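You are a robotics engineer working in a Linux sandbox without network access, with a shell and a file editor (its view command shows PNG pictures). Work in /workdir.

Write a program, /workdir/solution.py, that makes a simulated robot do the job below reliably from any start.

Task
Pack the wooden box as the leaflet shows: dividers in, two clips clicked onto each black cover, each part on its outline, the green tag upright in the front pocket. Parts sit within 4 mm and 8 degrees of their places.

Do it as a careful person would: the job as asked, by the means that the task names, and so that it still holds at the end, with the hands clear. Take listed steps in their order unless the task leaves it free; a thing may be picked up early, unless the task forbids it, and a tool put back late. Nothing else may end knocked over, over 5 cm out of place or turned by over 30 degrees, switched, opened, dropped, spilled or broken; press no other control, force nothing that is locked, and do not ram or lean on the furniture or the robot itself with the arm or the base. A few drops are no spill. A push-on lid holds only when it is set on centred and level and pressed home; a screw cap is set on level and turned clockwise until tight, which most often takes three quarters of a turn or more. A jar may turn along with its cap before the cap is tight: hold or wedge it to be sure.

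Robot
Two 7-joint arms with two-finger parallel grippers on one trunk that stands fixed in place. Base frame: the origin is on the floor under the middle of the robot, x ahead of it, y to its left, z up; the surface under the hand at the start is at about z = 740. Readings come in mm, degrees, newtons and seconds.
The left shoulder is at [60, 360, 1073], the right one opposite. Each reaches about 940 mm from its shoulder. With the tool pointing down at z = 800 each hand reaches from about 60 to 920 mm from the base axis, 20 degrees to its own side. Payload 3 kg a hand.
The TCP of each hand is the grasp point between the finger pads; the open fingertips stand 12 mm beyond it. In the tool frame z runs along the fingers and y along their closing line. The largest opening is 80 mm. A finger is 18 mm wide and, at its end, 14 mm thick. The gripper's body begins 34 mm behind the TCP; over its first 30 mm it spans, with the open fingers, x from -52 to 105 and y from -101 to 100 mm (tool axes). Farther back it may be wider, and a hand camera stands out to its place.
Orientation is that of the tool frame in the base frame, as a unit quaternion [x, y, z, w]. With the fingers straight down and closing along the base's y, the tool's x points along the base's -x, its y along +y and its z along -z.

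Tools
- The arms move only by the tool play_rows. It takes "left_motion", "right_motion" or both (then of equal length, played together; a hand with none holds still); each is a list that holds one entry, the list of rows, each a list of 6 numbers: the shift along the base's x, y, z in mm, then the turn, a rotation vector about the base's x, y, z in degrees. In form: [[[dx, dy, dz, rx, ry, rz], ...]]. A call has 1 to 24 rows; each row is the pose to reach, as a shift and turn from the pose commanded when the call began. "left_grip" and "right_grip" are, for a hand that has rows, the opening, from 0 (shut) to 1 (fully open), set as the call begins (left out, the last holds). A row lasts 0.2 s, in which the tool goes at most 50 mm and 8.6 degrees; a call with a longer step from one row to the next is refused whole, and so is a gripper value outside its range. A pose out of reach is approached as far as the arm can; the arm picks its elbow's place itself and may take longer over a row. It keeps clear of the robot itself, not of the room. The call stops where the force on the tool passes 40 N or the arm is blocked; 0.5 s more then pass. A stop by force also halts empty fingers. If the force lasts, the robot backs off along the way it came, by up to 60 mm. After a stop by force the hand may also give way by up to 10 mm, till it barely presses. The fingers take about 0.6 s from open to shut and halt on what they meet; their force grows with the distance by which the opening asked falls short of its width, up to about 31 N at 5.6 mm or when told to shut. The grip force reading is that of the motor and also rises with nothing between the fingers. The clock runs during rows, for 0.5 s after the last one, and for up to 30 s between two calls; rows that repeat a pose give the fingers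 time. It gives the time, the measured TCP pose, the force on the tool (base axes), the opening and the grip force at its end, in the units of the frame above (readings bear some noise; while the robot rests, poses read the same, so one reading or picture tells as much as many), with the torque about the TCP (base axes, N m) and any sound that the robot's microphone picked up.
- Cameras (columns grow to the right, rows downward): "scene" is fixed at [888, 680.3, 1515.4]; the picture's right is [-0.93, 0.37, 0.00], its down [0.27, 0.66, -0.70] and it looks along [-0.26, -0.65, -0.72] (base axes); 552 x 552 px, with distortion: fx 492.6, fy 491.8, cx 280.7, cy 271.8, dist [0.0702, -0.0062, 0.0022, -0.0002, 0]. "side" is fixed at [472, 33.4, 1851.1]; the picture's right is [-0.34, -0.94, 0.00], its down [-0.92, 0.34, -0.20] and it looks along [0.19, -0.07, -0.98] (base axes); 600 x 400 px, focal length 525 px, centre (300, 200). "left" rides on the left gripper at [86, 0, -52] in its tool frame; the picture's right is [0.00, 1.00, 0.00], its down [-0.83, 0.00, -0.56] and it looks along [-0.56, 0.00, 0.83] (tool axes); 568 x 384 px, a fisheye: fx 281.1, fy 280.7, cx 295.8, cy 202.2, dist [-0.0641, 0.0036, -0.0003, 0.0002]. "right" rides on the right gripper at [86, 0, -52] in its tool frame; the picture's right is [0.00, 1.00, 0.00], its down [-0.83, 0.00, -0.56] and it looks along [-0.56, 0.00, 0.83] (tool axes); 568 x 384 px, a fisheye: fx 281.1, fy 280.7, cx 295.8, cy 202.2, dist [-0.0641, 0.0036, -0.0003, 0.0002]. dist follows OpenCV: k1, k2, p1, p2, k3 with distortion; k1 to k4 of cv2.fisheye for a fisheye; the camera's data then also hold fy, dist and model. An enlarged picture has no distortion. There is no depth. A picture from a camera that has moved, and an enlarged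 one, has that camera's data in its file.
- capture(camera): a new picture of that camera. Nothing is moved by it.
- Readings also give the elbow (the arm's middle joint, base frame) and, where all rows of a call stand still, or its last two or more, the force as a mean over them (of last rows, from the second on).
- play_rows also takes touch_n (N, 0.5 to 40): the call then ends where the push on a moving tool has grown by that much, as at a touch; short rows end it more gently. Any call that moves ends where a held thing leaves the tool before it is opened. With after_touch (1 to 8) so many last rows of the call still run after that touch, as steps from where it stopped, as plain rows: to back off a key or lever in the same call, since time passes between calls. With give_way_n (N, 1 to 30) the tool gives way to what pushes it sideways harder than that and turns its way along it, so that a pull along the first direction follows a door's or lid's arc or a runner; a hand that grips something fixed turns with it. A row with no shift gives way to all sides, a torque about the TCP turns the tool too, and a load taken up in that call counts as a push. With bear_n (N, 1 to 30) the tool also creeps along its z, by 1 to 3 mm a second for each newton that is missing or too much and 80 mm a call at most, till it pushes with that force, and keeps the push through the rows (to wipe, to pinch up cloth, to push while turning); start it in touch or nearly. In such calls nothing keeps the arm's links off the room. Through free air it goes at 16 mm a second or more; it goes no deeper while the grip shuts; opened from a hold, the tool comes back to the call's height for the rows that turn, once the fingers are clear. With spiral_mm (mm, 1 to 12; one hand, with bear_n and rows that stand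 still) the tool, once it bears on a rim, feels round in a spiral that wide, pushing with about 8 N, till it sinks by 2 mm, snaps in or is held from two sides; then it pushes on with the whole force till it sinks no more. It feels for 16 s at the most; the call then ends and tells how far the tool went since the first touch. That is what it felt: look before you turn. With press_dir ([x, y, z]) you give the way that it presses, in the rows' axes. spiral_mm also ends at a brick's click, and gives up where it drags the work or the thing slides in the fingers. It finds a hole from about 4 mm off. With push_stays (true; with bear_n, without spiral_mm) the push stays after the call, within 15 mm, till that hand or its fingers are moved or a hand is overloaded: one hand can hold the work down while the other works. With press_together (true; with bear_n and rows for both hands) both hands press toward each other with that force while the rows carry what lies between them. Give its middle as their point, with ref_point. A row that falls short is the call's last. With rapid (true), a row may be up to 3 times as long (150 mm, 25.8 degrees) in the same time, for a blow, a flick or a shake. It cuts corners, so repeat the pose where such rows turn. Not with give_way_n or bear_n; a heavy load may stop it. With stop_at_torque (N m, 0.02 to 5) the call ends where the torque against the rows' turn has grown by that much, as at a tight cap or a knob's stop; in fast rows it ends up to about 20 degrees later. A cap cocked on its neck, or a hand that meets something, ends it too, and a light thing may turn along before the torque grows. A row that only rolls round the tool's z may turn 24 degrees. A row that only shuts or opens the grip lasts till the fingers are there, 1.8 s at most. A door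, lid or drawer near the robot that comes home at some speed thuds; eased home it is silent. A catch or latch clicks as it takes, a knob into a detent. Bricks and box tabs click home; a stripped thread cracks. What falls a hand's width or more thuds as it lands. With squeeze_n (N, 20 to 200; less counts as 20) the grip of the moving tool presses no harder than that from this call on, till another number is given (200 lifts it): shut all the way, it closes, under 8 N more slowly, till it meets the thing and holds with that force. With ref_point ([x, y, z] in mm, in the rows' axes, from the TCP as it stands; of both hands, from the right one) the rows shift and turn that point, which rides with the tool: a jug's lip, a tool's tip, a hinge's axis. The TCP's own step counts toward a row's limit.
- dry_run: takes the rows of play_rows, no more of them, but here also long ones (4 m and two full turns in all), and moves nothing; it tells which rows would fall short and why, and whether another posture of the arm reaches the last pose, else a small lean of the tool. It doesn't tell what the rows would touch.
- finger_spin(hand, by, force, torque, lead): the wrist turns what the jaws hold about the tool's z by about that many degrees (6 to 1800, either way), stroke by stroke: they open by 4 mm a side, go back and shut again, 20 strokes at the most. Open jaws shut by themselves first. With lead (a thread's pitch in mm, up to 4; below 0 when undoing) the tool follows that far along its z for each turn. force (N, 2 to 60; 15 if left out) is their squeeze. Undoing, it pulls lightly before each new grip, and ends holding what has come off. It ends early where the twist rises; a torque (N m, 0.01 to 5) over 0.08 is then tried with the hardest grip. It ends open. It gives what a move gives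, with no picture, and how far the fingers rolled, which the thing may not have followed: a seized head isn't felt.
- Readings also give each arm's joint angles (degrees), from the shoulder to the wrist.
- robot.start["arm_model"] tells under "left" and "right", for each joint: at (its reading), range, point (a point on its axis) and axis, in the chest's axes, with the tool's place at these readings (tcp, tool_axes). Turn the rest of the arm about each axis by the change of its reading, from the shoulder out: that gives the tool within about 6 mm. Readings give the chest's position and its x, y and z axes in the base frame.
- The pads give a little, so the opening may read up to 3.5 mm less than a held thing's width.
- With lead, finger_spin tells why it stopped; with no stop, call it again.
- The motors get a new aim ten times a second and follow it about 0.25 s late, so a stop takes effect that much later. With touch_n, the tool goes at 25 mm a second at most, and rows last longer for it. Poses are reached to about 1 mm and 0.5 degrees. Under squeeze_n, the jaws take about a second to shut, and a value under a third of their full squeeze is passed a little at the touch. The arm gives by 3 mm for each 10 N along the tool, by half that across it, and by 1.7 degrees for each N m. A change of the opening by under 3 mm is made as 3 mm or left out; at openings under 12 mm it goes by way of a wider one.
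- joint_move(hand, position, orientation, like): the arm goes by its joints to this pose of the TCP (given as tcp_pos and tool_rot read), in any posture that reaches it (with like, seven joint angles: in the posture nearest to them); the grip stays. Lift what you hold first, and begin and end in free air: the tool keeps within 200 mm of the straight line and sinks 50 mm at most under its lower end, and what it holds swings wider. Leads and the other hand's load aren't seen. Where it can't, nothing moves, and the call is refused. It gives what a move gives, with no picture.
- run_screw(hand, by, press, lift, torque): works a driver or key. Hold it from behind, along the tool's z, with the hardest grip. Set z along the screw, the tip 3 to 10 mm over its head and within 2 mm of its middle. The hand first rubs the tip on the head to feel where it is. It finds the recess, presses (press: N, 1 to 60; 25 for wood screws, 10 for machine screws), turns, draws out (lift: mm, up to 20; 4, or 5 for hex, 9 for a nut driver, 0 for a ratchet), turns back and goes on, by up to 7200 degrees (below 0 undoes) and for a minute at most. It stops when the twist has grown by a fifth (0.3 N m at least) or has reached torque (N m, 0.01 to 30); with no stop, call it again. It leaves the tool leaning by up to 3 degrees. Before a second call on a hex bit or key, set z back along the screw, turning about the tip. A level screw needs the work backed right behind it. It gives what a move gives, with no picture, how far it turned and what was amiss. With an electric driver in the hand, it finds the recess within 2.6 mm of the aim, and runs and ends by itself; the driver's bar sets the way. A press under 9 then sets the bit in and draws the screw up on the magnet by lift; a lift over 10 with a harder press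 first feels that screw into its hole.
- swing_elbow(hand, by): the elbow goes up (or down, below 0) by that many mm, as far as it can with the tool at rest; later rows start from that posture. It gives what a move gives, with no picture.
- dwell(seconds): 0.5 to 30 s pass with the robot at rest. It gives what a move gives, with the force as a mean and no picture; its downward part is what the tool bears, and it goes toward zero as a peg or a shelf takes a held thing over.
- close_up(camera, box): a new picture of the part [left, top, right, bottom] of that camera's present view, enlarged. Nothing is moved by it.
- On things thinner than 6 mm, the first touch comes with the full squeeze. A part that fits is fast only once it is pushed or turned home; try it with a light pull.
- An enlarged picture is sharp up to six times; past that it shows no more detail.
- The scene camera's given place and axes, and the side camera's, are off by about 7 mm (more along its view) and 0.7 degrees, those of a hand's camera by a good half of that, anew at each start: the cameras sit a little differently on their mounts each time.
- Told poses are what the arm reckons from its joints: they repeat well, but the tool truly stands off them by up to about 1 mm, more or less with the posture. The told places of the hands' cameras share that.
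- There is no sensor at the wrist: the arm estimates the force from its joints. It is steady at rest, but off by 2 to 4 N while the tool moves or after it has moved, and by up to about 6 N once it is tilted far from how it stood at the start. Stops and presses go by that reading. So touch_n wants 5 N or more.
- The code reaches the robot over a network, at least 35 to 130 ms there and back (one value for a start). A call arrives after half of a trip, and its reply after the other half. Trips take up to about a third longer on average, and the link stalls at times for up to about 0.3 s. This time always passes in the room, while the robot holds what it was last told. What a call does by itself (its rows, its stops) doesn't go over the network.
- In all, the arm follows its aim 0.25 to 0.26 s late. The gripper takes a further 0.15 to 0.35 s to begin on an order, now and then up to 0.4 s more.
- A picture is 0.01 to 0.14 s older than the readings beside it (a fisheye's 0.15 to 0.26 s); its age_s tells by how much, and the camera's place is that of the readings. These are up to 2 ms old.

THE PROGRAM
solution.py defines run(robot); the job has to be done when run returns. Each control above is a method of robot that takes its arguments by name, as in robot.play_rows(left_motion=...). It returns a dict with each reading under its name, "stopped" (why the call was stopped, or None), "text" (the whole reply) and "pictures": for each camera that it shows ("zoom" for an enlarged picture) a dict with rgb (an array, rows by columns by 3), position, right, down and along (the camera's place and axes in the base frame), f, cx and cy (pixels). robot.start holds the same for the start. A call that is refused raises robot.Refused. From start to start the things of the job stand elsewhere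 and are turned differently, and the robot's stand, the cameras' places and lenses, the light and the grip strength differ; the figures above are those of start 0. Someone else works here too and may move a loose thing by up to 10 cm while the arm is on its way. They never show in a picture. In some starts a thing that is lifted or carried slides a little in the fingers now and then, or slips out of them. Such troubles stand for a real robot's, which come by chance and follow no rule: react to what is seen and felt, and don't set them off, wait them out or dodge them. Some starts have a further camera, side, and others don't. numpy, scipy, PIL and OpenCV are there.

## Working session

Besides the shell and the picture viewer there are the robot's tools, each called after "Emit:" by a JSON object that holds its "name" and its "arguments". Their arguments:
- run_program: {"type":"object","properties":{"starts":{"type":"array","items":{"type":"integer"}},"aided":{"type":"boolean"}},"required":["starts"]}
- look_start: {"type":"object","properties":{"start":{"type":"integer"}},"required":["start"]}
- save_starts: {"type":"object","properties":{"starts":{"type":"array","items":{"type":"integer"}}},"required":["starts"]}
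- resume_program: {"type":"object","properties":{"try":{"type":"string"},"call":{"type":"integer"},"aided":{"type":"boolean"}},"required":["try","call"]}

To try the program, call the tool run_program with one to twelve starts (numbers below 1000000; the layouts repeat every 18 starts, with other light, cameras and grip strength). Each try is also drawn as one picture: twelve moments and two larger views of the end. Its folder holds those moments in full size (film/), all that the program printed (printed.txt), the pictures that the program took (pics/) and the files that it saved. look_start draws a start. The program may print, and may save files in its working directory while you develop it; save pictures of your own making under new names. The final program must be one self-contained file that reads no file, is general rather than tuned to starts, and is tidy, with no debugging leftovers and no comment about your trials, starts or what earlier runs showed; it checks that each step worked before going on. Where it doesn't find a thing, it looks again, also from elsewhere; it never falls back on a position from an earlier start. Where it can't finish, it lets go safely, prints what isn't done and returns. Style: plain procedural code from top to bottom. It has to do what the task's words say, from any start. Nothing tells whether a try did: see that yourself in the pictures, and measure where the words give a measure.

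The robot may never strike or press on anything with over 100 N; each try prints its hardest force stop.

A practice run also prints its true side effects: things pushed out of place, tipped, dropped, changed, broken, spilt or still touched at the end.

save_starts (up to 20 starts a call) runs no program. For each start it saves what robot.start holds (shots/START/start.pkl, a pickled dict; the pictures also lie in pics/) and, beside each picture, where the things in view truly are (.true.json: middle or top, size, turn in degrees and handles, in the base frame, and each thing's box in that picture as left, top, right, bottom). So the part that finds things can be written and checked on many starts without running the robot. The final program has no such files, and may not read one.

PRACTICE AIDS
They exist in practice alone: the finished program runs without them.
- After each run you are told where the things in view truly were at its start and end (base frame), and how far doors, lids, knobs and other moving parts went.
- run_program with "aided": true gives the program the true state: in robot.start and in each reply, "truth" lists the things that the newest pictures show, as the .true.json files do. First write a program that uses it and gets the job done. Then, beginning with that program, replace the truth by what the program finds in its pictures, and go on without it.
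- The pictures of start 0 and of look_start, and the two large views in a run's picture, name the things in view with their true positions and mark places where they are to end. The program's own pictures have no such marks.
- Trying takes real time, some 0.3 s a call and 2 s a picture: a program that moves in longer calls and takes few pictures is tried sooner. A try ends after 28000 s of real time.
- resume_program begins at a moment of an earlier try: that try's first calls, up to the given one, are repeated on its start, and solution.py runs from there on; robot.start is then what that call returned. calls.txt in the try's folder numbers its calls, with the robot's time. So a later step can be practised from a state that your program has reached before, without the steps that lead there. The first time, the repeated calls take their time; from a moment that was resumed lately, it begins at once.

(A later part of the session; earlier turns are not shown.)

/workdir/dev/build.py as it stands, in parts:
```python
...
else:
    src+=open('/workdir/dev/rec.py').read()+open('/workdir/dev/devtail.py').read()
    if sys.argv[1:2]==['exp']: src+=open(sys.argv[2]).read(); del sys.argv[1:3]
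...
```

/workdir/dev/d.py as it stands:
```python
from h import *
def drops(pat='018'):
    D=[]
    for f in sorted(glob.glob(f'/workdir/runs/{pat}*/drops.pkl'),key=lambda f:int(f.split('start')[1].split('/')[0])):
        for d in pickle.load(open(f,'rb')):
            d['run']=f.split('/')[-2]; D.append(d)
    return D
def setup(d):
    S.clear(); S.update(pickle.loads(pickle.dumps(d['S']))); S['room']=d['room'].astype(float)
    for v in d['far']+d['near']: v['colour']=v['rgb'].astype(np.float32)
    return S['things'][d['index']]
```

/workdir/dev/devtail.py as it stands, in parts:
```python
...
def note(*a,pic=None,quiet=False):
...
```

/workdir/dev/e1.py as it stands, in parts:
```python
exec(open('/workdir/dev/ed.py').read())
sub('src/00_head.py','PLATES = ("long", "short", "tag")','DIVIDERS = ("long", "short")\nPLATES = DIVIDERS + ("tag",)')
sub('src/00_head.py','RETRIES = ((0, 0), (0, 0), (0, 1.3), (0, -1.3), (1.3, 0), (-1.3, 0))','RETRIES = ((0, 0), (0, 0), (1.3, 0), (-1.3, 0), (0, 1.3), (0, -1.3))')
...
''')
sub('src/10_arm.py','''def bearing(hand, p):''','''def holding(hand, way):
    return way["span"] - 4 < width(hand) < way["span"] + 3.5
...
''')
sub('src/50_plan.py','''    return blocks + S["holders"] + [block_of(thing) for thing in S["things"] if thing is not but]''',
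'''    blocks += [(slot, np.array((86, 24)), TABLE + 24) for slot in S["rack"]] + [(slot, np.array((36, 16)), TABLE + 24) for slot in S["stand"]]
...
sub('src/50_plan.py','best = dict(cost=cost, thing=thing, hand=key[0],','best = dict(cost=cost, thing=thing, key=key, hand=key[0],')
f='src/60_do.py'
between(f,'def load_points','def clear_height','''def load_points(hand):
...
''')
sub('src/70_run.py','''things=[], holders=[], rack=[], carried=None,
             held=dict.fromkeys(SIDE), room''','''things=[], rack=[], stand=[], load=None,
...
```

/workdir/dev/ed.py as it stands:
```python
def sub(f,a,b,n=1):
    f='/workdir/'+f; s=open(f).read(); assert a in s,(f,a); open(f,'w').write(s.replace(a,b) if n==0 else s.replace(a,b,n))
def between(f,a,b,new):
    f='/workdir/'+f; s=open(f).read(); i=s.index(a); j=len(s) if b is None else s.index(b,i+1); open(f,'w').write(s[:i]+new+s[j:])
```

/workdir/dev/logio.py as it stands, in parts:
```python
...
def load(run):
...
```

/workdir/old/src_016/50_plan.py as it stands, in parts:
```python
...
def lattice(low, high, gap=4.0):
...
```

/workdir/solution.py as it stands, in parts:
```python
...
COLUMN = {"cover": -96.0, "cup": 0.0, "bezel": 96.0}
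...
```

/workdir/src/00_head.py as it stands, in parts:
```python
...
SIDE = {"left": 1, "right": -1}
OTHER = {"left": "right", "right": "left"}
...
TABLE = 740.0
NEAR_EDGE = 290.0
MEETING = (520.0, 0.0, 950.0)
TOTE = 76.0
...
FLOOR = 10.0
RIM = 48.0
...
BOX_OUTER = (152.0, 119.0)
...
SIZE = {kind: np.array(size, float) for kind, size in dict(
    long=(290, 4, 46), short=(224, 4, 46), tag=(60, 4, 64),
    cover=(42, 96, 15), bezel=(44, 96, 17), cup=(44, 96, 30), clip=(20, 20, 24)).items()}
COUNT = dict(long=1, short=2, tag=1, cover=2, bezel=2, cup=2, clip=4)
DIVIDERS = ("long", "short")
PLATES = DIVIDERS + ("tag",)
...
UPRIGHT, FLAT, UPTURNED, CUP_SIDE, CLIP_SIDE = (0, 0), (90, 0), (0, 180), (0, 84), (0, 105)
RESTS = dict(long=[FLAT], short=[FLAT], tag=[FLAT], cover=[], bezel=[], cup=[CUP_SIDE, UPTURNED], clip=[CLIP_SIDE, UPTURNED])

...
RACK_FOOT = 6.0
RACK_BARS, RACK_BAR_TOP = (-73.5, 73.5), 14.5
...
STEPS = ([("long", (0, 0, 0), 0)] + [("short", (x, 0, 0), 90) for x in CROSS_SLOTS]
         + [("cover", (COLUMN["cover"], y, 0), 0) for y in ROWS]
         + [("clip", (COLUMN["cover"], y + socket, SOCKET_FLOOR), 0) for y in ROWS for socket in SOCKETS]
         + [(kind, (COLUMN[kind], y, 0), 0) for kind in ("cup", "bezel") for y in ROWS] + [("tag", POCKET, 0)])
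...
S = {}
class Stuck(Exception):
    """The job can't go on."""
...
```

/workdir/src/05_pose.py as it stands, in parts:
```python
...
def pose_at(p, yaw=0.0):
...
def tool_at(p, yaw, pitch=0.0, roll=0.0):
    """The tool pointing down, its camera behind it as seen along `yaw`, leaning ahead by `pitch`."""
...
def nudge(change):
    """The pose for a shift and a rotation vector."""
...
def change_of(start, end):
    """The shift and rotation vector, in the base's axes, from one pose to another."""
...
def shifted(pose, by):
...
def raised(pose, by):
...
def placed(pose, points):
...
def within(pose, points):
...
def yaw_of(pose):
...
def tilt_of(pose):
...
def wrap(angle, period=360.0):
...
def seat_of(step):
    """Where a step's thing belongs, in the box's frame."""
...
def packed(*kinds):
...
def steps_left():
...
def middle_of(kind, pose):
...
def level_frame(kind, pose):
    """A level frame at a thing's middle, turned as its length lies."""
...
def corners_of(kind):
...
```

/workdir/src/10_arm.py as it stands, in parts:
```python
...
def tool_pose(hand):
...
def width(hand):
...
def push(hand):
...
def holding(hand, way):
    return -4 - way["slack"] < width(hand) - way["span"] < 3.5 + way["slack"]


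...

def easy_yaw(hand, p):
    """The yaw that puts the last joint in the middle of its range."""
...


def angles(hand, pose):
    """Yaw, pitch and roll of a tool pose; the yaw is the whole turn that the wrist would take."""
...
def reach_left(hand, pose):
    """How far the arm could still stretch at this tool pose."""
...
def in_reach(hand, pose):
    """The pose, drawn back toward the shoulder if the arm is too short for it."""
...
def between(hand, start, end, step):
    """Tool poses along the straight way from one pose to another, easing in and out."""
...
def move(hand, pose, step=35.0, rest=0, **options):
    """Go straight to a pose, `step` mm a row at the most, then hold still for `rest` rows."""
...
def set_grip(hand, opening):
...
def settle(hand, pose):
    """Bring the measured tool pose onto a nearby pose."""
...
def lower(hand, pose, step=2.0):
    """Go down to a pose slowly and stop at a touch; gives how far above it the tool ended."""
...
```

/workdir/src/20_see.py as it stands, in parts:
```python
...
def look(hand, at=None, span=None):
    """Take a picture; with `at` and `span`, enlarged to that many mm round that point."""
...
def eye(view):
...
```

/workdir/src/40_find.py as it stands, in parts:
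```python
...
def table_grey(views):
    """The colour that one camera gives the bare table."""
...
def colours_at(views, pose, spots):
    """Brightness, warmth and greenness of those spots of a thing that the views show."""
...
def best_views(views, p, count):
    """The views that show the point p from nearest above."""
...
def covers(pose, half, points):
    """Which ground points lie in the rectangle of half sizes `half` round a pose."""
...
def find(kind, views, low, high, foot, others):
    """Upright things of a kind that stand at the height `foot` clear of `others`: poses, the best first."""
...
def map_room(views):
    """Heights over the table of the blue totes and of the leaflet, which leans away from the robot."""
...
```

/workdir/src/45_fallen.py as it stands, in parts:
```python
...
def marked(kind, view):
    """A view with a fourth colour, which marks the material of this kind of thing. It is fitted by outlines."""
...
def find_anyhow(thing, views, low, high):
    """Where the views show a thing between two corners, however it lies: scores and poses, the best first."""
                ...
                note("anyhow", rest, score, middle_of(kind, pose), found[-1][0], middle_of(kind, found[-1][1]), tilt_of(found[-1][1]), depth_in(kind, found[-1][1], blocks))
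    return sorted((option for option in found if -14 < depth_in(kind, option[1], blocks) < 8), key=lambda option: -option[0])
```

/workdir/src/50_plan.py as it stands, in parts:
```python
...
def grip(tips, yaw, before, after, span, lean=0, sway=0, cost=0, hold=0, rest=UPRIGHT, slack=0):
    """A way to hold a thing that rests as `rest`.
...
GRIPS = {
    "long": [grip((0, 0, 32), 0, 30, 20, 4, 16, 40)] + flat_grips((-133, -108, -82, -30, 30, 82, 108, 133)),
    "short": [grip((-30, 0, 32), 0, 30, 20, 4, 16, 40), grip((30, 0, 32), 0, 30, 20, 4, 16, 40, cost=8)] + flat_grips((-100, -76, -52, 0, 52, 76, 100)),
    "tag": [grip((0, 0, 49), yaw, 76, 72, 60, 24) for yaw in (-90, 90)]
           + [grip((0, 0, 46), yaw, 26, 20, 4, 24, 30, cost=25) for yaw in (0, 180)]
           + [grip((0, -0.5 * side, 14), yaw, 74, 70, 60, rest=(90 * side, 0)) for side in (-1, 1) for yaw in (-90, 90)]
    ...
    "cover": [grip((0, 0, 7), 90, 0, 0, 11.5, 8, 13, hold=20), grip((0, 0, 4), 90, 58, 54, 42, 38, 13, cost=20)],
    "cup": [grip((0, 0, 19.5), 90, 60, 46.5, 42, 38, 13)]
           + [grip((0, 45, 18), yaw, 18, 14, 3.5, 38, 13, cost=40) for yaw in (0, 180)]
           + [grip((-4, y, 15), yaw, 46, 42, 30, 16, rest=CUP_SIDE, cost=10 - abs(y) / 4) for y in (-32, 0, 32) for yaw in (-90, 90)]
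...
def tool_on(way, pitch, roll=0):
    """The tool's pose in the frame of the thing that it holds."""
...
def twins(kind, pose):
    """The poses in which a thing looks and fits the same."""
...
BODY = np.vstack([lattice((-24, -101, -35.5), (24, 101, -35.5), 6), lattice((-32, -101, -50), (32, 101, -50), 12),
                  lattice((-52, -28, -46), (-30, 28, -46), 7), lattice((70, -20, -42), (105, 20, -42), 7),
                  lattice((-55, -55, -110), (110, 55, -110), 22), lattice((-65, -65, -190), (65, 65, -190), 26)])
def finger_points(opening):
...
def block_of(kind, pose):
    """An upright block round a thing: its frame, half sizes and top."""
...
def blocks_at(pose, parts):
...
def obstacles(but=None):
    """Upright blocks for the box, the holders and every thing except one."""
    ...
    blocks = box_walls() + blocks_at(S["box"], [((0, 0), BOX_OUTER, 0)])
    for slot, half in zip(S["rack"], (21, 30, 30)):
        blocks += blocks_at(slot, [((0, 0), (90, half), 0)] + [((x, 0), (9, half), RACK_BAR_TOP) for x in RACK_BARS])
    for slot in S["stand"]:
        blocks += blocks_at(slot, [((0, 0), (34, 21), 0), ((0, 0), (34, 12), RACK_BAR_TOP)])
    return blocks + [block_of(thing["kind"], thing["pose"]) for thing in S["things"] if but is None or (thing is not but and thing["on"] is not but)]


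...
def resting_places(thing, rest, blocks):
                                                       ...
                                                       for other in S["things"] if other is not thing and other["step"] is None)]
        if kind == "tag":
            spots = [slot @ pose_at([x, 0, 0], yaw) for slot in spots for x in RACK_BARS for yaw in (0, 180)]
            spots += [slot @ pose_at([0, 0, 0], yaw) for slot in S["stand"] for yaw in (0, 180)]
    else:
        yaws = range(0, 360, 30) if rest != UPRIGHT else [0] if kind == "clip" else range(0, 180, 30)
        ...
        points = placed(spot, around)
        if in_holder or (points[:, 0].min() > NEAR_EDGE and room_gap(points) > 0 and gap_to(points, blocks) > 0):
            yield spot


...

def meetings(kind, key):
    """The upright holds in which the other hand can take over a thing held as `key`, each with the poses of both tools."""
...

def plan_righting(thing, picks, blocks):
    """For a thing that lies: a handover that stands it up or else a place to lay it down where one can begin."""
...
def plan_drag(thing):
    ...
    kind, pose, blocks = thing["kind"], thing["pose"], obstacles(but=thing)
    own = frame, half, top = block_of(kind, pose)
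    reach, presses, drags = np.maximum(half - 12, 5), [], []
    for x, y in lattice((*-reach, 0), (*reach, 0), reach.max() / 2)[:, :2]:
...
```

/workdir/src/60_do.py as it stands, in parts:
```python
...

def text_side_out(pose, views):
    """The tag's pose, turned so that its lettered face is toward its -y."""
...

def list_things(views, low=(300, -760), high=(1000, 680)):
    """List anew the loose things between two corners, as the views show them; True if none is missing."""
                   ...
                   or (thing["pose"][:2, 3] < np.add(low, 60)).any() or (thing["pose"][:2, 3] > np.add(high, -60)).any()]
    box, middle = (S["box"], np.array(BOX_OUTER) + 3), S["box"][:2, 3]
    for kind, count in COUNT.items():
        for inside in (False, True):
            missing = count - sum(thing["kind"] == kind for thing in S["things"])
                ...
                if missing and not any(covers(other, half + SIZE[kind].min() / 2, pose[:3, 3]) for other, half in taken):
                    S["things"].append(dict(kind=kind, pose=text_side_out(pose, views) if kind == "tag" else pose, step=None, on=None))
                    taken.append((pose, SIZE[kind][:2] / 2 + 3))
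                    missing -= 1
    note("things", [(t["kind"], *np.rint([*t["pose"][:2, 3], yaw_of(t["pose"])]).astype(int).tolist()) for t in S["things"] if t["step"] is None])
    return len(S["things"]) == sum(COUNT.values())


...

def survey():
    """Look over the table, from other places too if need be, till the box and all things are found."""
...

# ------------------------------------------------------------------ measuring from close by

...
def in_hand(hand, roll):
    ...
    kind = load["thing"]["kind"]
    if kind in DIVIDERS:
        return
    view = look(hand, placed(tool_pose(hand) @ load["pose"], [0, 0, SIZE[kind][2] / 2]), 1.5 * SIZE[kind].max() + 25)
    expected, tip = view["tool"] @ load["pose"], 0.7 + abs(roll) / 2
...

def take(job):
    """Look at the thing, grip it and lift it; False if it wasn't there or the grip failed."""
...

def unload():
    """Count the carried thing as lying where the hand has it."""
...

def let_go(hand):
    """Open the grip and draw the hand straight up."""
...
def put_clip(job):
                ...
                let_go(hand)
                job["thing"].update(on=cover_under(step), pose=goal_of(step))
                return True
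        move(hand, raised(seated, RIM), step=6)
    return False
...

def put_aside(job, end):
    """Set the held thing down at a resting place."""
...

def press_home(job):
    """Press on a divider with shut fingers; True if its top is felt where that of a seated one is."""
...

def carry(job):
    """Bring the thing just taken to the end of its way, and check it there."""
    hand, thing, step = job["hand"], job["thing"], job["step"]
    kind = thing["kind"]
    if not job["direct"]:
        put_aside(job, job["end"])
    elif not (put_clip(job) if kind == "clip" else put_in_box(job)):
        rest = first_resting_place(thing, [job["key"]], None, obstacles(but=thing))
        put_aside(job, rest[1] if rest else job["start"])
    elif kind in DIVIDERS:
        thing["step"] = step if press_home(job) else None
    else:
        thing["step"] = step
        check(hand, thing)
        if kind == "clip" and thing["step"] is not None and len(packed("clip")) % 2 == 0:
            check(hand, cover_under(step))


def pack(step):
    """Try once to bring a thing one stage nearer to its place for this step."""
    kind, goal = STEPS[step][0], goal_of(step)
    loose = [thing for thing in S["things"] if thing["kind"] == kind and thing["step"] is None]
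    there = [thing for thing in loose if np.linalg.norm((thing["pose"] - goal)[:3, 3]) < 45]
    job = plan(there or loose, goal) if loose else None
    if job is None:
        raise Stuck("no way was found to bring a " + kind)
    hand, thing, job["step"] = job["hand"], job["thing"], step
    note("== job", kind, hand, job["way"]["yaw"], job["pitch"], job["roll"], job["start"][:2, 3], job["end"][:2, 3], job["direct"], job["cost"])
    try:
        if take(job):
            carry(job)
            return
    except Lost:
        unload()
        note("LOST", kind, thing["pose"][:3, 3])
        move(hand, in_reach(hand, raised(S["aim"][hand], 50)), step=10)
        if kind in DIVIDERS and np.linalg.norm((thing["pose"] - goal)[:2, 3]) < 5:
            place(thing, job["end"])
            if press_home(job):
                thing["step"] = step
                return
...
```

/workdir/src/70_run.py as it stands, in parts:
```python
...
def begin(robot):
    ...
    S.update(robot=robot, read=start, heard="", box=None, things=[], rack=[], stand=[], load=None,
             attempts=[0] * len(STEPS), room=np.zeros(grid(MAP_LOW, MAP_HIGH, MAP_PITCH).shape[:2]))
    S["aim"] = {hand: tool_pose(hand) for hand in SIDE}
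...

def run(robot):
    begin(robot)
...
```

```bash
cd /workdir && cat > /tmp/e2.py <<'EOF'
import sys; sys.path.insert(0,'/workdir/dev')
from ed import *
f='src/50_plan.py'
between(f,'def meetings','def plan_righting','''def leaning_in(hand, lean):
    """The tool's poses at the meeting place as it leans toward the other hand with its camera outward or behind."""
    return tool_at(MEETING, -90 * SIDE[hand], lean), tool_at(MEETING, 0, 0, -SIDE[hand] * lean)


def meetings(kind, key):
    """The upright holds in which the other hand can take over a thing held as `key`, each with the poses of both tools."""
    hand, way, found = OTHER[key[0]], GRIPS[kind][key[1]], []
    giving, poses = finger_points(way["after"]), twins(kind, np.linalg.inv(tool_on(way, 0)))
    for (k, other), pitch, twin in itertools.product(enumerate(GRIPS[kind]), (0, 16), poses):
        relative = twin @ tool_on(other, pitch)
        lean, taking = tilt_of(relative) / 2, placed(relative, finger_points(other["before"]))
        for giver, taker in itertools.product(leaning_in(key[0], lean), leaning_in(hand, lean)):
            if other["rest"] == UPRIGHT and way["slack"] < 3 and np.allclose((giver @ relative)[:3, :3], taker[:3, :3], atol=0.03):
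                giver = shifted(giver, -giver[:3, :3] @ relative[:3, 3] / 2)
                gap = min(cdist(np.vstack([BODY, giving]), placed(relative, BODY)).min(), cdist(BODY, taking).min())
                if gap > 14 and cdist(giving, taking).min() > 3.5:
                    found.append((other["cost"] + 2 * pitch - gap, (hand, k, pitch), giver, giver @ relative))
    return [meeting[1:] for meeting in sorted(found, key=lambda meeting: meeting[0])]


''')
between(f,'    for slot, half in zip(S["rack"]','    return blocks + [block_of','''    for slot, half in zip(S["rack"], (21, 30, 30)):
        cheeks = [((x, side * (half + 3) / 2), (9, (half - 3) / 2), RACK_BAR_TOP) for x in RACK_BARS for side in (-1, 1)]
        blocks += blocks_at(slot, [((0, 0), (90, half), 0)] + cheeks)
    for slot in S["stand"]:
        blocks += blocks_at(slot, [((0, 0), (34, 21), 0)] + [((0, y), (34, 4.5), RACK_BAR_TOP) for y in (-7.5, 7.5)])
''')
sub('src/10_arm.py','return -4 - way["slack"] < width(hand) - way["span"] < 3.5 + way["slack"]','return max(1, way["span"] - 4 - way["slack"]) < width(hand) < way["span"] + 3.5 + way["slack"]')
f='src/45_fallen.py'
sub(f,'''    return sorted((option for option in found if -14 < depth_in(kind, option[1], blocks) < 8), key=lambda option: -option[0])
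''','''    sunk = 14 if kind == "clip" else 7
    return sorted((option for option in found if -sunk < depth_in(kind, option[1], blocks) < 8), key=lambda option: -option[0])


def lettering(pose, views):
    """The share of print on the upper half of the tag's -y face; a middling share if no view faces it."""
    def square_on(view):
        seen_from = within(pose, eye(view)) - [0, 0, 40]
        return -seen_from[1] / np.linalg.norm(seen_from)

    view = max(views, key=square_on)
    green = colours_at([view], pose, lattice((-22, -2, 36), (22, -2, 56), 2))[2]
    return np.mean(green < 0.6 * np.percentile(green, 90)) if square_on(view) > 0.2 and len(green) else 0.12


def text_side_out(pose, views, turns):
    """Of the tag's poses after these turns about its middle, the one that has the print high on its -y face."""
    middle = pose_at([0, 0, SIZE["tag"][2] / 2])
    poses = [pose @ middle @ nudge([0, 0, 0, *turn]) @ np.linalg.inv(middle) for turn in turns]
    note("lettering", np.array([100 * lettering(turned, views) for turned in poses]))
    return max(poses, key=lambda turned: lettering(turned, views) + 0.01 * turned[2, 2])
''')
f='src/60_do.py'
between(f,'def text_side_out','def list_things','')
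sub(f,'''                    S["things"].append(dict(kind=kind, pose=text_side_out(pose, views) if kind == "tag" else pose, step=None, on=None))
''','''                    if kind == "tag":
                        pose = text_side_out(pose, best_views(views, middle_of(kind, pose), 4), HALF_TURNS[:2])
                    S["things"].append(new_thing(kind, pose))
''')
between(f,'def list_things','    box, middle = (S["box"]','''def new_thing(kind, pose):
    """A loose thing: `step` is the one it is packed by, `on` the cover it is clicked onto, `sure` whether it was seen from all round."""
    return dict(kind=kind, pose=pose, step=None, on=None, sure=False)


def missing(kind):
    return COUNT[kind] - sum(thing["kind"] == kind for thing in S["things"])


def list_things(views):
    """List anew the loose things that the views show standing on the table or in the box."""
    S["things"] = packed(*COUNT)
''')
between(f,'    for kind, count in COUNT.items():\n        for inside','    note("things"','''    for kind, inside in itertools.product(COUNT, (False, True)):
        if not missing(kind) or (inside and kind in PLATES):
            continue
        taken = [(thing["pose"], SIZE[thing["kind"]][:2] / 2 + (14 if thing["kind"] in PLATES and thing["step"] is None else 3)) for thing in S["things"]]
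        if inside:
            found = [pose for pose in find(kind, views, middle - 190, middle + 190, TABLE + FLOOR, taken) if covers(*box, pose[:3, 3])]
        else:
            found = find(kind, views, WORK_LOW, WORK_HIGH, TABLE + (RACK_FOOT if kind in PLATES else 0), taken + [box])
        for pose in found:
            if missing(kind) and not any(covers(other, half + SIZE[kind].min() / 2, pose[:3, 3]) for other, half in taken):
                if kind == "tag":
                    pose = text_side_out(pose, best_views(views, middle_of(kind, pose), 4), HALF_TURNS[:2])
                S["things"].append(new_thing(kind, pose))
                taken.append((pose, SIZE[kind][:2] / 2 + 3))
''')
sub(f,'''    return len(S["things"]) == sum(COUNT.values())
''','')
between(f,'def survey():','# ------------------------------------------------------------------ measuring','''def close_views(kind, p):
    """Enlarged pictures of a place from all round."""
    hand, views = max(SIDE, key=lambda hand: reach_left(hand, tool_at([*p[:2], TABLE + 150], 0))), []
    use(hand)
    set_grip(hand, 80)
    for turn in (-130, -45, 45, 130):
        yaw = easy_yaw(hand, p) + turn
        spot = placed(pose_at([*p[:2], TABLE], yaw), [-10 if kind == "tag" else 35, 0, 120 + SIZE[kind].max() / 3])
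        travel(hand, in_reach(hand, tool_at(spot, yaw)))
        views.append(look(hand, p, 1.3 * SIZE[kind].max() + 50))
    return views


def search(thing, views, low, high):
    """Look closely at the likeliest places at which the views show a thing; True if it is found at one."""
    kind, places, best, found = thing["kind"], [], 0.42, None
    for _, rough in find_anyhow(thing, views, np.array(low), np.array(high)):
        p = middle_of(kind, rough)
        if best < 0.7 and len(places) < 3 and all(np.linalg.norm(p[:2] - other) > 25 for other in places):
            places.append(p[:2])
            close = close_views(kind, p)
            for score, pose in find_anyhow(thing, close, p[:2] - 20, p[:2] + 20):
                if score > best:
                    best, found = score, text_side_out(pose, close, HALF_TURNS) if kind == "tag" else pose
                    note("FOUND", kind, score, middle_of(kind, found), tilt_of(found), pic=(marked(kind, close[1]), kind, found))
    if found is not None:
        place(thing, found)
        thing["sure"] = True
    return found is not None


def survey():
    """Look over the table, from other places too if need be, till the box and all things are found."""
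    for shift in (0, 45, -35):
        views = sweep(shift)
        S["grey"] = {hand: table_grey([view for view in views if view["hand"] == hand]) for hand in SIDE}
        if not (learn_box(views) if S["box"] is None else follow_box(best_views(views, S["box"][:3, 3] + [0, 0, RIM], 3))):
            continue
        S["room"] = map_room(views)
        list_things(views)
        if not packed(*COUNT):
            S["rack"] = max(S["rack"], [thing["pose"] for thing in S["things"] if thing["kind"] in DIVIDERS], key=len)
            S["stand"] = S["stand"] or [thing["pose"] for thing in S["things"] if thing["kind"] == "tag"]
        for kind in COUNT:
            for _ in range(missing(kind)):
                thing = new_thing(kind, S["box"])
                if search(thing, views, WORK_LOW, WORK_HIGH):
                    S["things"].append(thing)
        if not any(map(missing, COUNT)):
            return
    if S["box"] is None:
        raise Stuck("the box was not found")


def look_again(hand, thing):
    """Look for a thing that isn't where it should be: near there first, then everywhere."""
    thing["step"], p = None, middle_of(thing["kind"], thing["pose"])
    use(hand)
    set_grip(hand, 80)
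    views = look_round(hand, p)
    fit_box(views, S["box"], 3.0)
    if not search(thing, views, p[:2] - 190, p[:2] + 190):
        survey()


''')
sub('src/00_head.py','NEAR_EDGE = 290.0\n','WORK_LOW, WORK_HIGH = (290.0, -760.0), (1000.0, 680.0)\n')
sub('src/50_plan.py','NEAR_EDGE','WORK_LOW[0]')
sub('src/00_head.py','RESTS = dict(','HALF_TURNS = [(0, 0, 0), (0, 0, 180), (0, 180, 0), (180, 0, 0)]\nRESTS = dict(')
sub(f,'''    if kind in DIVIDERS:
        return
    view = look(hand''','''    if kind in DIVIDERS or load["way"]["rest"] != UPRIGHT:
        return
    view = look(hand''')
between(f,'def take(job)','def unload','''def locate(job, on):
    """Go over a thing and, if it stands level, measure it from there; its pose, or None if it isn't there."""
    hand, thing = job["hand"], job["thing"]
    kind, pose, sure = thing["kind"], job["start"], thing["sure"]
    thing["sure"] = False
    for _ in range(3):
        travel(hand, in_reach(hand, view_point(hand, kind, pose, on)))
        found = measure(hand, kind, pose, 8.0 if kind in PLATES else 3.0) if tilt_of(pose) < 4 else None
        if found is None:
            return pose if sure else None
        moved, pose = np.linalg.norm((found - pose)[:3, 3]), found
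        if moved < 2.5:
            break
    for slots in (S["rack"], S["stand"]) if kind in PLATES and not sure else ():
        slots[:] = [pose if np.linalg.norm((slot - pose)[:3, 3] * [1, 1, 10]) < 15 else slot for slot in slots]
    return pose


def take(job):
    """Look at the thing, grip it and lift it; False if it wasn't there or the grip failed."""
    hand, way, thing = job["hand"], job["way"], job["thing"]
    kind, on = thing["kind"], tool_on(way, job["pitch"], job["roll"])
    use(hand)
    set_grip(hand, 80)
    pose = locate(job, on)
    if pose is None:
        return False
    place(thing, pose)
    set_grip(hand, way["before"])
    up = max((-(pose @ tool_on(way, 0, roll))[:3, 2] for roll in (0, job["roll"])), key=lambda up: up[2])
    height = ((placed(pose, corners_of(kind)) - placed(pose, way["tips"])) @ up).max() + 8
    over, deeper = shifted(pose @ on, height * up), 2.0 if kind in PLATES and way["rest"][0] else 0.0
    if kind in PLATES or up[2] < 0.99:
        travel(hand, raised(over, 20))
    move(hand, over, step=10, rest=1)
    if way["rest"] != UPRIGHT:
        settle(hand, over)
    short = lower(hand, shifted(pose @ on, -deeper * up)) - deeper
    if short < 2.5:
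        set_grip(hand, way["hold"])
    note("take", kind, hand, short, width(hand), push(hand))
    if short >= 2.5 or not holding(hand, way):
        set_grip(hand, way["before"])
        move(hand, in_reach(hand, shifted(S["aim"][hand], 60 * up)), step=10)
        return False
    S["load"] = dict(hand=hand, thing=thing, way=way, pose=np.linalg.inv(tool_on(way, job["pitch"])))
    thing.update(step=None, on=None)
    move(hand, raised(S["aim"][hand], 25 if kind in PLATES else 12), step=5)
    return True


def drag(thing, hand, tool, shift):
    """Press on a thing with shut fingers and slide it along."""
    note("== drag", thing["kind"], hand, angles(hand, tool), tool[:3, 3], shift)
    use(hand)
    set_grip(hand, 0)
    travel(hand, raised(tool, 25))
    settle(hand, raised(tool, 15))
    felt = lower(hand, raised(tool, -6), 1.5) - 6
    note("felt", felt, push(hand))
    if abs(felt) < 4.5:
        move(hand, shifted(S["aim"][hand], shift), step=5, bear_n=5)
        place(thing, shifted(thing["pose"], shift))
    move(hand, in_reach(hand, raised(tool_pose(hand), 50)), step=8)


def lean_in(hand, tool):
    """Bring a hand upright to its own side of a meeting and lean it from there into the pose."""
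    travel(hand, tool_at([tool[0, 3], SIDE[hand] * 230, MEETING[2]], angles(hand, tool)[0]))
    move(hand, tool, step=20, rest=1)
    settle(hand, tool)


def hand_over(job):
    """Pass the held thing to the other hand; False if that didn't get hold of it."""
    giver, ((hand, k, pitch), giving, taking) = job["hand"], job["meeting"]
    way = GRIPS[job["thing"]["kind"]][k]
    lean_in(giver, giving)
    set_grip(hand, way["before"])
    lean_in(hand, taking @ pose_at([0, 0, -45]))
    lower(hand, taking)
    set_grip(hand, way["hold"])
    note("handover", change_of(tool_pose(hand), taking), width(hand), S["read"][hand + "_contact_force"])
    taken = holding(hand, way)
    if taken:
        S["load"].update(hand=hand, way=way, pose=np.linalg.inv(tool_on(way, pitch)))
    free, opening = (giver, job["way"]["after"]) if taken else (hand, way["before"])
    set_grip(free, opening)
    move(free, S["aim"][free] @ pose_at([0, 0, -60]), step=6)
    use(OTHER[free])
    return taken


''')
between(f,'def put_aside','def press_home','''def put_aside(end, roll):
    """Set the held thing down at a resting place."""
    hand, thing = S["load"]["hand"], S["load"]["thing"]
    travel(hand, in_reach(hand, raised(tool_for(end), 60 if thing["kind"] in PLATES else 35)))
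    in_hand(hand, roll)
    move(hand, raised(tool_for(end), 28), step=5, rest=1)
    settle(hand, raised(tool_for(end), 28))
    short = set_down(hand, end)
    let_go(hand)
    place(thing, end)
    return short < 4.5


''')
between(f,'def carry(job)',None,'''def carry(job):
    """Bring the thing just taken to the end of its way and check it there; False if it has to be looked for."""
    hand, thing, step = job["hand"], job["thing"], job["step"]
    kind = thing["kind"]
    if "meeting" in job and hand_over(job):
        return put_aside(job["end"], 0) and kind != "tag"
    if "direct" in job and (put_clip(job) if kind == "clip" else put_in_box(job)):
        thing["step"] = step
        if not (press_home(job) if kind in DIVIDERS else check(hand, thing)):
            return False
        if kind == "clip" and len(packed("clip")) % 2 == 0:
            check(hand, cover_under(step))
        return True
    end = job["end"]
    if "meeting" in job or "direct" in job:
        end = (first_resting_place(thing, [job["key"]], None, obstacles(but=thing)) or (None, job["start"]))[1]
    return put_aside(end, job["roll"]) and job["way"]["rest"] == UPRIGHT


def attempt(job):
    """Take a thing and carry it, and look for it if that goes wrong."""
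    hand, thing = job["hand"], job["thing"]
    note("== job", thing["kind"], hand, job["key"][1], job["pitch"], job["roll"], job["start"][:2, 3], job["end"][:2, 3], "direct" in job, "meeting" in job, job["cost"])
    try:
        if take(job) and carry(job):
            return
    except Lost:
        hand = S["load"]["hand"]
        unload()
        note("LOST", thing["kind"], thing["pose"][:3, 3])
        move(hand, in_reach(hand, raised(S["aim"][hand], 50)), step=10)
        if thing["kind"] in DIVIDERS and "direct" in job and np.linalg.norm((thing["pose"] - job["end"])[:2, 3]) < 5:
            place(thing, job["end"])
            if press_home(job):
                thing["step"] = job["step"]
                return
    look_again(hand, thing)


def pack(step):
    """Try once to bring a thing one stage nearer to its place for this step; one that is in the way there comes first."""
    kind, goal = STEPS[step][0], goal_of(step)
    loose = [thing for thing in S["things"] if thing["kind"] == kind and thing["step"] is None]
    there = [thing for thing in loose if np.linalg.norm((thing["pose"] - goal)[:3, 3]) < 45]
    boxed = [thing for thing in loose if covers(S["box"], np.array(BOX_OUTER), middle_of(kind, thing["pose"]))]
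    for things in (there, boxed, loose):
        job = plan(things, goal) if things else None
        if job:
            attempt(dict(job, step=step))
            return
        for thing in things:
            way = plan_drag(thing)
            if way:
                drag(thing, *way)
                look_again(way[0], thing)
                return
    raise Stuck("no way was found to bring a " + kind)
''')
sub('src/50_plan.py','''    own = frame, half, top = block_of(kind, pose)
''','''    if holds_at(kind, pose, blocks, True):
        return None
    own = frame, half, top = block_of(kind, pose)
''')
EOF
python /tmp/e2.py; grep -n "def check" -A22 src/60_do.py; grep BAD /tmp/far.txt; wc -l /tmp/far.txt
```

```text
524:def check(hand, thing):
525-    """Look whether a thing sits at its place in the box; if not, it counts as loose again."""
526-    kind, yaw, found = thing["kind"], angles(hand, S["aim"][hand])[0], None
527-    use(hand)
528-    set_grip(hand, 80)
529-    for turn, ahead, height in ((0, 35, 150), (0, 0, 130), (40, 20, 170)):
530-        yaw -= turn * np.sign(yaw - easy_yaw(hand, thing["pose"][:3, 3]))
531-        over = placed(pose_at(goal_of(thing["step"])[:3, 3] * [1, 1, 0], yaw), [ahead, 0, TABLE + height])
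532-        travel(hand, in_reach(hand, tool_at(over, yaw)))
533-        found = measure(hand, kind, thing["pose"]) if track_box(hand) else None
534-        if found is not None:
535-            break
536-    if found is None:
537-        look_again(hand, thing)
538-        return
539-    off = np.linalg.inv(S["box"] @ seat_of(thing["step"])) @ found
540-    note("CHECK", kind, off[:2, 3], wrap(yaw_of(off), 180))
541-    if kind != "clip":
542-        place(thing, found)
543-    if kind in COLUMN and (np.linalg.norm(off[:2, 3]) > 2.6 or abs(wrap(yaw_of(off), 180)) > 4):
544-        thing["step"] = None
545-
546-
23 clip tilt 105 z 748 rank [1] 0.82/306 0.75/0 0.44/175 0.36/279 9s BAD
48 /tmp/far.txt
```

```bash
cd /workdir && cat runs/016*/notes.txt | grep -E "CHECK (tag|clip)" | tr -d '[]' | awk '{k=$3; n[k]++; a=$4<0?-$4:$4; b=$5<0?-$5:$5; c=$6<0?-$6:$6; if(a>A[k])A[k]=a; if(b>B[k])B[k]=b; if(c>C[k])C[k]=c} END{for(k in n)print k,n[k],A[k],B[k],C[k]}'; cat > /tmp/e2.py <<'EOF'
import sys; sys.path.insert(0,'/workdir/dev')
from ed import *
f='src/60_do.py'
between(f,'def check(hand','def attempt','''def in_place(kind, pose, step):
    """Whether a thing at this pose sits well at a step's place; a clip must also have clicked there."""
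    off = np.linalg.inv(goal_of(step)) @ pose
    note("CHECK", kind, off[:3, 3], wrap(yaw_of(off), 180))
    near = np.linalg.norm(off[:2, 3]) < (2.6 if kind in COLUMN else 4) and abs(off[2, 3]) < 3 and tilt_of(off) < 8
    return near and (step in S["clicked"] if kind == "clip" else abs(wrap(yaw_of(off), 360 if kind == "tag" else 180)) < 4)


def check(hand, thing):
    """Look whether a packed thing sits at its place in the box; if not, it counts as loose again."""
    kind, yaw = thing["kind"], angles(hand, S["aim"][hand])[0]
    use(hand)
    set_grip(hand, 80)
    for turn, ahead, height in ((0, 35, 150), (0, 0, 130), (40, 20, 170)):
        yaw -= turn * np.sign(yaw - easy_yaw(hand, thing["pose"][:3, 3]))
        over = placed(pose_at(goal_of(thing["step"])[:3, 3] * [1, 1, 0], yaw), [ahead, 0, TABLE + height])
        travel(hand, in_reach(hand, tool_at(over, yaw)))
        found = measure(hand, kind, thing["pose"]) if track_box(hand) else None
        if found is not None:
            place(thing, found)
            thing["step"] = thing["step"] if in_place(kind, found, thing["step"]) else None
            return
    look_again(hand, thing)


def put_anywhere(roll):
    """Set the held thing down at the nearest resting place, or else where it was taken."""
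    thing = S["load"]["thing"]
    rest = first_resting_place(thing, [S["load"]["key"]], None, obstacles(but=thing))
    return put_aside(rest[1] if rest else thing["pose"], roll)


def carry(job):
    """Bring the thing just taken to the end of its way and check it there; False if it has to be looked for."""
    hand, thing, step = job["hand"], job["thing"], job["step"]
    kind, upright = thing["kind"], job["way"]["rest"] == UPRIGHT
    if "meeting" in job:
        return put_aside(job["end"], 0) and kind != "tag" if hand_over(job) else put_anywhere(0) and upright
    if "direct" not in job:
        return put_aside(job["end"], job["roll"]) and upright
    if not (put_clip(job) if kind == "clip" else put_in_box(job)):
        return put_anywhere(job["roll"])
    thing["step"] = step
    if kind in DIVIDERS:
        return press_home(job)
    check(hand, thing)
    if kind == "clip" and thing["step"] is not None and len(packed("clip")) % 2 == 0:
        check(hand, thing["on"])
    return True


''')
sub(f,'''S["load"] = dict(hand=hand, thing=thing, way=way, pose=np.linalg.inv(tool_on(way, job["pitch"])))
    thing.update(step=None, on=None)''','''load_up(thing, job["key"])''')
sub(f,'''        S["load"].update(hand=hand, way=way, pose=np.linalg.inv(tool_on(way, pitch)))''','''        load_up(job["thing"], key)''')
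sub(f,'''    giver, ((hand, k, pitch), giving, taking) = job["hand"], job["meeting"]
    way = GRIPS[job["thing"]["kind"]][k]
''','''    giver, (key, giving, taking) = job["hand"], job["meeting"]
    hand, way = key[0], GRIPS[job["thing"]["kind"]][key[1]]
''')
between(f,'def unload','def let_go','')
sub(f,'def locate(job, on):','''def load_up(thing, key):
    """Count a thing as carried in the hold `key`."""
    way = GRIPS[thing["kind"]][key[1]]
    S["load"] = dict(thing=thing, key=key, hand=key[0], way=way, pose=np.linalg.inv(tool_on(way, key[2])))
    thing.update(step=None, on=None)


def unload():
    """Count the carried thing as lying where the hand has it."""
    load, S["load"] = S["load"], None
    place(load["thing"], tool_pose(load["hand"]) @ load["pose"])


def locate(job, on):''')
sub(f,'''                job["thing"].update(on=cover_under(step), pose=goal_of(step))
''','''                job["thing"].update(on=cover_under(step), pose=goal_of(step))
                S["clicked"].add(step)
''')
sub(f,'''    for things in (there, boxed, loose):
''','''    for thing in there:
        if thing["sure"] and kind not in DIVIDERS and in_place(kind, thing["pose"], step):
            thing.update(step=step, sure=False, on=cover_under(step) if kind == "clip" else None)
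            return
    for things in (there, boxed, loose):
''')
sub(f,'''    hand, views = max(SIDE, key=lambda hand: reach_left(hand, tool_at([*p[:2], TABLE + 150], 0))), []
''','''    hand, views = nearer_hand(p), []
''')
sub('src/10_arm.py','def easy_yaw','''def nearer_hand(p):
    return min(SIDE, key=lambda hand: np.linalg.norm(S["shoulder"][hand] - p))


def easy_yaw''')
f='src/70_run.py'
sub(f,'attempts=[0] * len(STEPS),','attempts=[0] * len(STEPS), clicked=set(),')
between(f,'def run(robot)',None,'''def work():
    """Do the steps in their order, and at the end look once more at the parts on their outlines."""
    survey()
    for _ in range(50):
        pack(steps_left()[0])
        for thing in [] if steps_left() else packed(*COLUMN):
            check(nearer_hand(S["box"][:3, 3]), thing)
        if not steps_left():
            return
    raise Stuck("too many attempts have failed")


def clear_away():
    """Set down what is still held and take both hands away from the box."""
    if S["load"]:
        try:
            put_anywhere(0)
        except Lost:
            unload()
    for hand in SIDE:
        use(hand)


def run(robot):
    begin(robot)
    for stage in (work, clear_away):
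        try:
            stage()
        except (Stuck, robot.Refused) as reason:
            print("Stopped:", reason)
    print("Not packed: " + ", ".join(STEPS[step][0] for step in steps_left()) if steps_left() else "The box is packed.")
''')
EOF
python /tmp/e2.py; cat > dev/t13.py <<'EOF'
from d import *
import h
from multiprocessing import Pool
D=drops(*sys.argv[3:4]); R=pickle.load(open(sys.argv[2] if len(sys.argv)>2 else '/tmp/res_near.pkl','rb'))
def describe(p):
    return '%s g%d p%d r%d %s c%d'%(p['hand'][0].upper(),p['key'][1],p['pitch'],p['roll'],'direct' if 'direct' in p else ('over>%s g%d '%(p['meeting'][0][0][0].upper(),p['meeting'][0][1]) if 'meeting' in p else 'aside')+'(%d,%d)'%tuple(p['end'][:2,3]),p['cost'])
def one(i):
    d=D[i]; thing=setup(d); k=d['kind']; c=np.array(d['t']['centre']); t0=time.time(); out='%d %s tilt %d z %d box %s:'%(i,k,d['t']['tilt'],c[2],within(S['box'],c)[:2].round())
    S['things']=[t for t in S['things'] if t is thing or not t.get('gone')]
    thing['pose']=R[i]['near'][0][1]
    step=[s for s in steps_left() if STEPS[s][0]==k][0]
    try: goal=goal_of(step)
    except ValueError: goal=S['box']@seat_of(step)
    for it in range(5):
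        p=plan([thing],goal)
        if p:
            out+=' | '+describe(p); thing['pose']=p['end']
            if 'direct' in p: break
        else:
            w=plan_drag(thing)
            if not w: out+=' | NONE'; break
            out+=' | drag %s %s %s'%(w[0][0].upper(),angles(w[0],w[1]).round(),w[2][:2].round()); thing['pose']=shifted(thing['pose'],w[2])
    return out+' %.0fs'%(time.time()-t0),it
if __name__=='__main__':
    cv2.setNumThreads(1); I=eval(sys.argv[1]); n=0
    with Pool(2) as P:
        for o,it in P.imap(one,I):
            if it or 'NONE' in o or len(I)<20 or ' r0' not in o: print(o,flush=True)
            else: n+=1
    print(n,'direct')
EOF
grep BAD /tmp/far.txt; wc -l /tmp/far.txt; pgrep -f t12.py
```

```text
tag 9 1.4 1.1 0.32
clip 46 2.7 4.2 0.62
23 clip tilt 105 z 748 rank [1] 0.82/306 0.75/0 0.44/175 0.36/279 9s BAD
49 short tilt 3 z 781 rank [1] 0.77/194 0.75/3 0.75/210 0.70/200 19s BAD
50 short tilt 0 z 773 rank [1] 0.75/292 0.75/2 0.66/298 0.28/260 18s BAD
55 /tmp/far.txt
6124
6126
6127
```

```bash
cd /workdir && python - <<'EOF'
import sys; sys.path.insert(0,'/workdir/dev')
from ed import *
sub('src/60_do.py','(2.6 if kind in COLUMN else 4)','dict(clip=6, tag=4).get(kind, 2.6)')
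EOF
while pgrep -f t12.py >/dev/null; do sleep 5; done; grep BAD /tmp/far.txt
```

```text
23 clip tilt 105 z 748 rank [1] 0.82/306 0.75/0 0.44/175 0.36/279 9s BAD
49 short tilt 3 z 781 rank [1] 0.77/194 0.75/3 0.75/210 0.70/200 19s BAD
50 short tilt 0 z 773 rank [1] 0.75/292 0.75/2 0.66/298 0.28/260 18s BAD
57 cover tilt 0 z 757 rank [0] 0.39/1 12s BAD
```

```bash
cd /workdir/dev && time OMP_NUM_THREADS=1 timeout 575 python t13.py "list(range(82))"
```

```text
0 cover tilt 0 z 747 box [ 139. -193.]: | L g0 p0 r5 direct c29 0s
1 clip tilt 105 z 758 box [-126.  -17.]: | NONE 22s
3 clip tilt 105 z 748 box [-406.  -59.]: | L g1 p0 r0 over>R g0 (520,230) c66 | L g0 p0 r0 direct c13 21s
6 cup tilt 0 z 765 box [ 8. 58.]: | drag R [86. -0.  0.] [-8. 23.] | L g2 p0 r0 aside(520,-9) c112 | R g0 p0 r0 direct c24 22s
11 clip tilt 65 z 762 box [-67. -96.]: | NONE 21s
13 clip tilt 105 z 748 box [-208.   21.]: | R g1 p0 r0 over>L g0 (400,142) c71 | L g0 p0 r0 direct c15 22s
15 cup tilt 0 z 765 box [-0. 54.]: | drag L [-58.  -0.   0.] [ 21. -11.] | L g0 p0 r0 direct c28 51s
17 bezel tilt 0 z 748 box [ 237. -383.]: | R g0 p-8 r-5 direct c39 0s
18 tag tilt 90 z 753 box [-69. 409.]: | NONE 4s
20 clip tilt 105 z 754 box [ -32. -245.]: | L g1 p0 r0 over>R g0 (520,251) c74 | L g0 p0 r0 direct c14 21s
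22 clip tilt 105 z 748 box [  31. -309.]: | L g1 p0 r0 over>R g0 (520,251) c66 | L g0 p0 r0 direct c14 21s
23 clip tilt 105 z 748 box [ 171. -187.]: | L g1 p0 r0 over>R g0 (520,251) c74 | L g0 p0 r0 direct c14 21s
24 cup tilt 0 z 765 box [ -0. -57.]: | drag L [-3. -0.  0.] [24. -2.] | L g0 p0 r0 direct c29 42s
25 cup tilt 0 z 755 box [-30. 480.]: | R g0 p0 r-13 direct c44 1s
29 clip tilt 105 z 748 box [-180.  239.]: | L g2 p0 r0 aside(525,356) c126 | L g1 p0 r0 over>R g0 (440,266) c66 | R g0 p0 r0 direct c17 40s
34 cup tilt 84 z 759 box [ -34. -168.]: | R g7 p0 r0 over>L g1 (600,-93) c66 | R g0 p0 r0 direct c20 2s
39 clip tilt 0 z 762 box [-122.  -92.]: | drag L [-1. -0.  0.] [48. -1.] | L g0 p-8 r0 direct c62 43s
41 clip tilt 0 z 762 box [-126.   17.]: | drag L [-96.  -0.   0.] [ 32. -17.] | L g0 p0 r0 direct c16 75s
43 cup tilt 0 z 765 box [ -1. -57.]: | drag L [-127.   -0.    0.] [ -3. -24.] | L g0 p0 r0 direct c36 34s
46 bezel tilt 0 z 748 box [415.  56.]: | R g0 p-16 r0 aside(680,-152) c74 | R g0 p0 r0 direct c12 1s
47 tag tilt 90 z 748 box [-335.   -1.]: | NONE 3s
48 long tilt 90 z 762 box [-246.  -23.]: | NONE 4s
51 clip tilt 105 z 748 box [-177. -132.]: | L g1 p0 r0 over>R g0 (520,135) c95 | L g0 p0 r0 direct c8 22s
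53 cup tilt 84 z 769 box [ 29. -39.]: | L g4 p0 r0 over>R g2 (520,15) c66 | R g0 p0 r0 direct c9 2s
55 tag tilt 90 z 748 box [-334.  -38.]: | L g6 p0 r0 over>R g1 (621,229) c87 | L g0 p0 r0 direct c6 0s
60 cup tilt 0 z 765 box [ -1. -56.]: | drag R [85. -0.  0.] [ -2. -18.] | R g0 p0 r0 direct c22 35s
62 short tilt 90 z 742 box [-178.   41.]: | drag L [-89.  15.   0.] [28.  1.] | NONE 14s
64 clip tilt 0 z 762 box [-60. -88.]: | drag L [-86.  -0.   0.] [33. 15.] | L g0 p0 r0 direct c11 108s
65 clip tilt 105 z 754 box [-267.  106.]: | L g11 p0 r0 aside(530,240) c150 | R g1 p0 r0 over>L g0 (520,246) c68 | L g0 p0 r0 direct c8 42s
67 bezel tilt 0 z 748 box [236. -66.]: | R g0 p0 r5 direct c25 1s
71 clip tilt 177 z 771 box [-97. -28.]: | L g21 p0 r0 over>R g0 (480,-46) c65 | R g0 p0 r0 direct c13 4s
79 clip tilt 105 z 748 box [-210.   33.]: | L g10 p0 r0 aside(509,280) c150 | L g1 p0 r0 over>R g0 (480,245) c75 | L g0 p0 r0 direct c8 41s
81 tag tilt 91 z 813 box [-54. -33.]: | R g6 p0 r0 over>L g1 (620,329) c64 | L g1 p0 r0 direct c5 0s
49 direct
real	6m31.894s
user	12m52.191s
sys	0m1.165s
```

```bash
cd /workdir && python - <<'EOF'
import sys; sys.path.insert(0,'/workdir/dev')
from ed import *
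f='src/50_plan.py'
between(f,'def meetings','def plan_righting','''def meetings(kind, key):
    """The upright holds in which the other hand can take over a thing held as `key`, each with the poses of both tools."""
    hand, way, found = OTHER[key[0]], GRIPS[kind][key[1]], []
    giving, poses = finger_points(way["after"]), twins(kind, np.linalg.inv(tool_on(way, 0)))
    takers = [(k, other) for k, other in enumerate(GRIPS[kind]) if other["rest"] == UPRIGHT and way["slack"] < 3]
    for (k, other), pitch, twin in itertools.product(takers, (0, 16), poses):
        relative = twin @ tool_on(other, pitch)
        lean, taking = tilt_of(relative) / 2, placed(relative, finger_points(other["before"]))
        for giver, taker in itertools.product(leaning_in(key[0], lean), leaning_in(hand, lean)):
            if np.allclose((giver @ relative)[:3, :3], taker[:3, :3], atol=0.03):
                giver = shifted(giver, -giver[:3, :3] @ relative[:3, 3] / 2)
                gap = min(cdist(np.vstack([BODY, giving]), placed(relative, BODY)).min(), cdist(BODY, taking).min())
                if gap > 14 and cdist(giving, taking).min() > 3.5:
                    found.append((other["cost"] + 2 * pitch - gap, (hand, k, pitch), giver, giver @ relative))
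    return [meeting[1:] for meeting in sorted(found, key=lambda meeting: meeting[0])]


''')
sub(f,'''    "cup": [grip((0, 0, 19.5), 90, 60, 46.5, 42, 38, 13)]
''','''    "cup": [grip((0, 0, 19.5), 90, 60, 46.5, 42, 38, 13), grip((0, 0, 22), 90, 0, 0, 8, 8, 13, hold=17, cost=45)]
''')
EOF
cd dev; cp /tmp/res_near.pkl /tmp/res.pkl; python t11.py "[1,18,47,48,55,62]" near 230; python - <<'EOF'
from d import *
D=drops(); R=pickle.load(open('/tmp/res_near.pkl','rb'))
for i in (1,18,47,48,62):
    d=D[i]; thing=setup(d); k=d['kind']; S['things']=[t for t in S['things'] if t is thing or not t.get('gone')]
    thing['pose']=P=R[i]['near'][0][1]; B=obstacles(but=thing)
    print(i,k,'mid',middle_of(k,P),d['t']['centre'],'tilt',tilt_of(P),'depth',depth_in(k,P,B),'picks',list(holds_at(k,P,B,True)),'rack',[s[:3,3].round() for s in S['rack']])
    if k=='clip':
        for y in range(-15,-70,-8):
            Q=shifted(P,S['box'][:3,1]*(y+17)); print(y,depth_in(k,raised(Q,2),B),list(holds_at(k,Q,B,True)), yaw_of(level_frame(k,Q))-yaw_of(S['box']))
EOF
```

```text
1 clip mid [703.5  117.22 757.93] [704.0, 117.0, 758.0] tilt 105.0 depth 0.0 picks [] rack [array([695., 230., 746.]), array([695., 275., 746.]), array([696., 320., 746.])]
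-15 -0.581598163894357 [] -80.01719975626965
-23 1.0016539768355308 [] -80.01719975626965
-31 1.0140725480845276 [] -80.01719975626965
-39 1.0264911193335386 [] -80.01719975626965
-47 1.038909690582539 [] -80.01719975626965
-55 1.0513282618315394 [] -80.01719975626965
-63 1.0637468330805362 [] -80.01719975626965
18 tag mid [748.36 414.82 753.72] [748.0, 415.0, 753.0] tilt 89.23240623999769 depth 0.42667179994066373 picks [('left', 10, 0), ('left', 11, 0)] rack [array([695., 230., 746.]), array([695., 275., 746.]), array([695., 321., 746.])]
47 tag mid [709.86 421.41 749.47] [710.0, 421.0, 748.0] tilt 89.26462756706292 depth 1.0456547810744041 picks [('left', 6, 0), ('left', 7, 0)] rack [array([695., 330., 746.]), array([695., 419., 746.]), array([695., 375., 746.])]
48 long mid [705.27 223.25 762.5 ] [705.0, 223.0, 762.0] tilt 89.99999999999999 depth -0.5230969034622188 picks [('left', 1, 0), ('left', 2, 0), ('left', 3, 0), ('left', 4, 0), ('left', 5, 0), ('left', 6, 0), ('left', 7, 0), ('left', 8, 0), ('left', 15, 0), ('left', 16, 0)] rack [array([695., 230., 746.]), array([694., 319., 746.]), array([694., 274., 746.])]
62 short mid [678.37 186.83 741.13] [679.0, 186.0, 742.0] tilt 89.62314459247483 depth -6.923459809369229 picks [] rack [array([695., 230., 746.]), array([694., 275., 746.]), array([695., 321., 746.])]
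```

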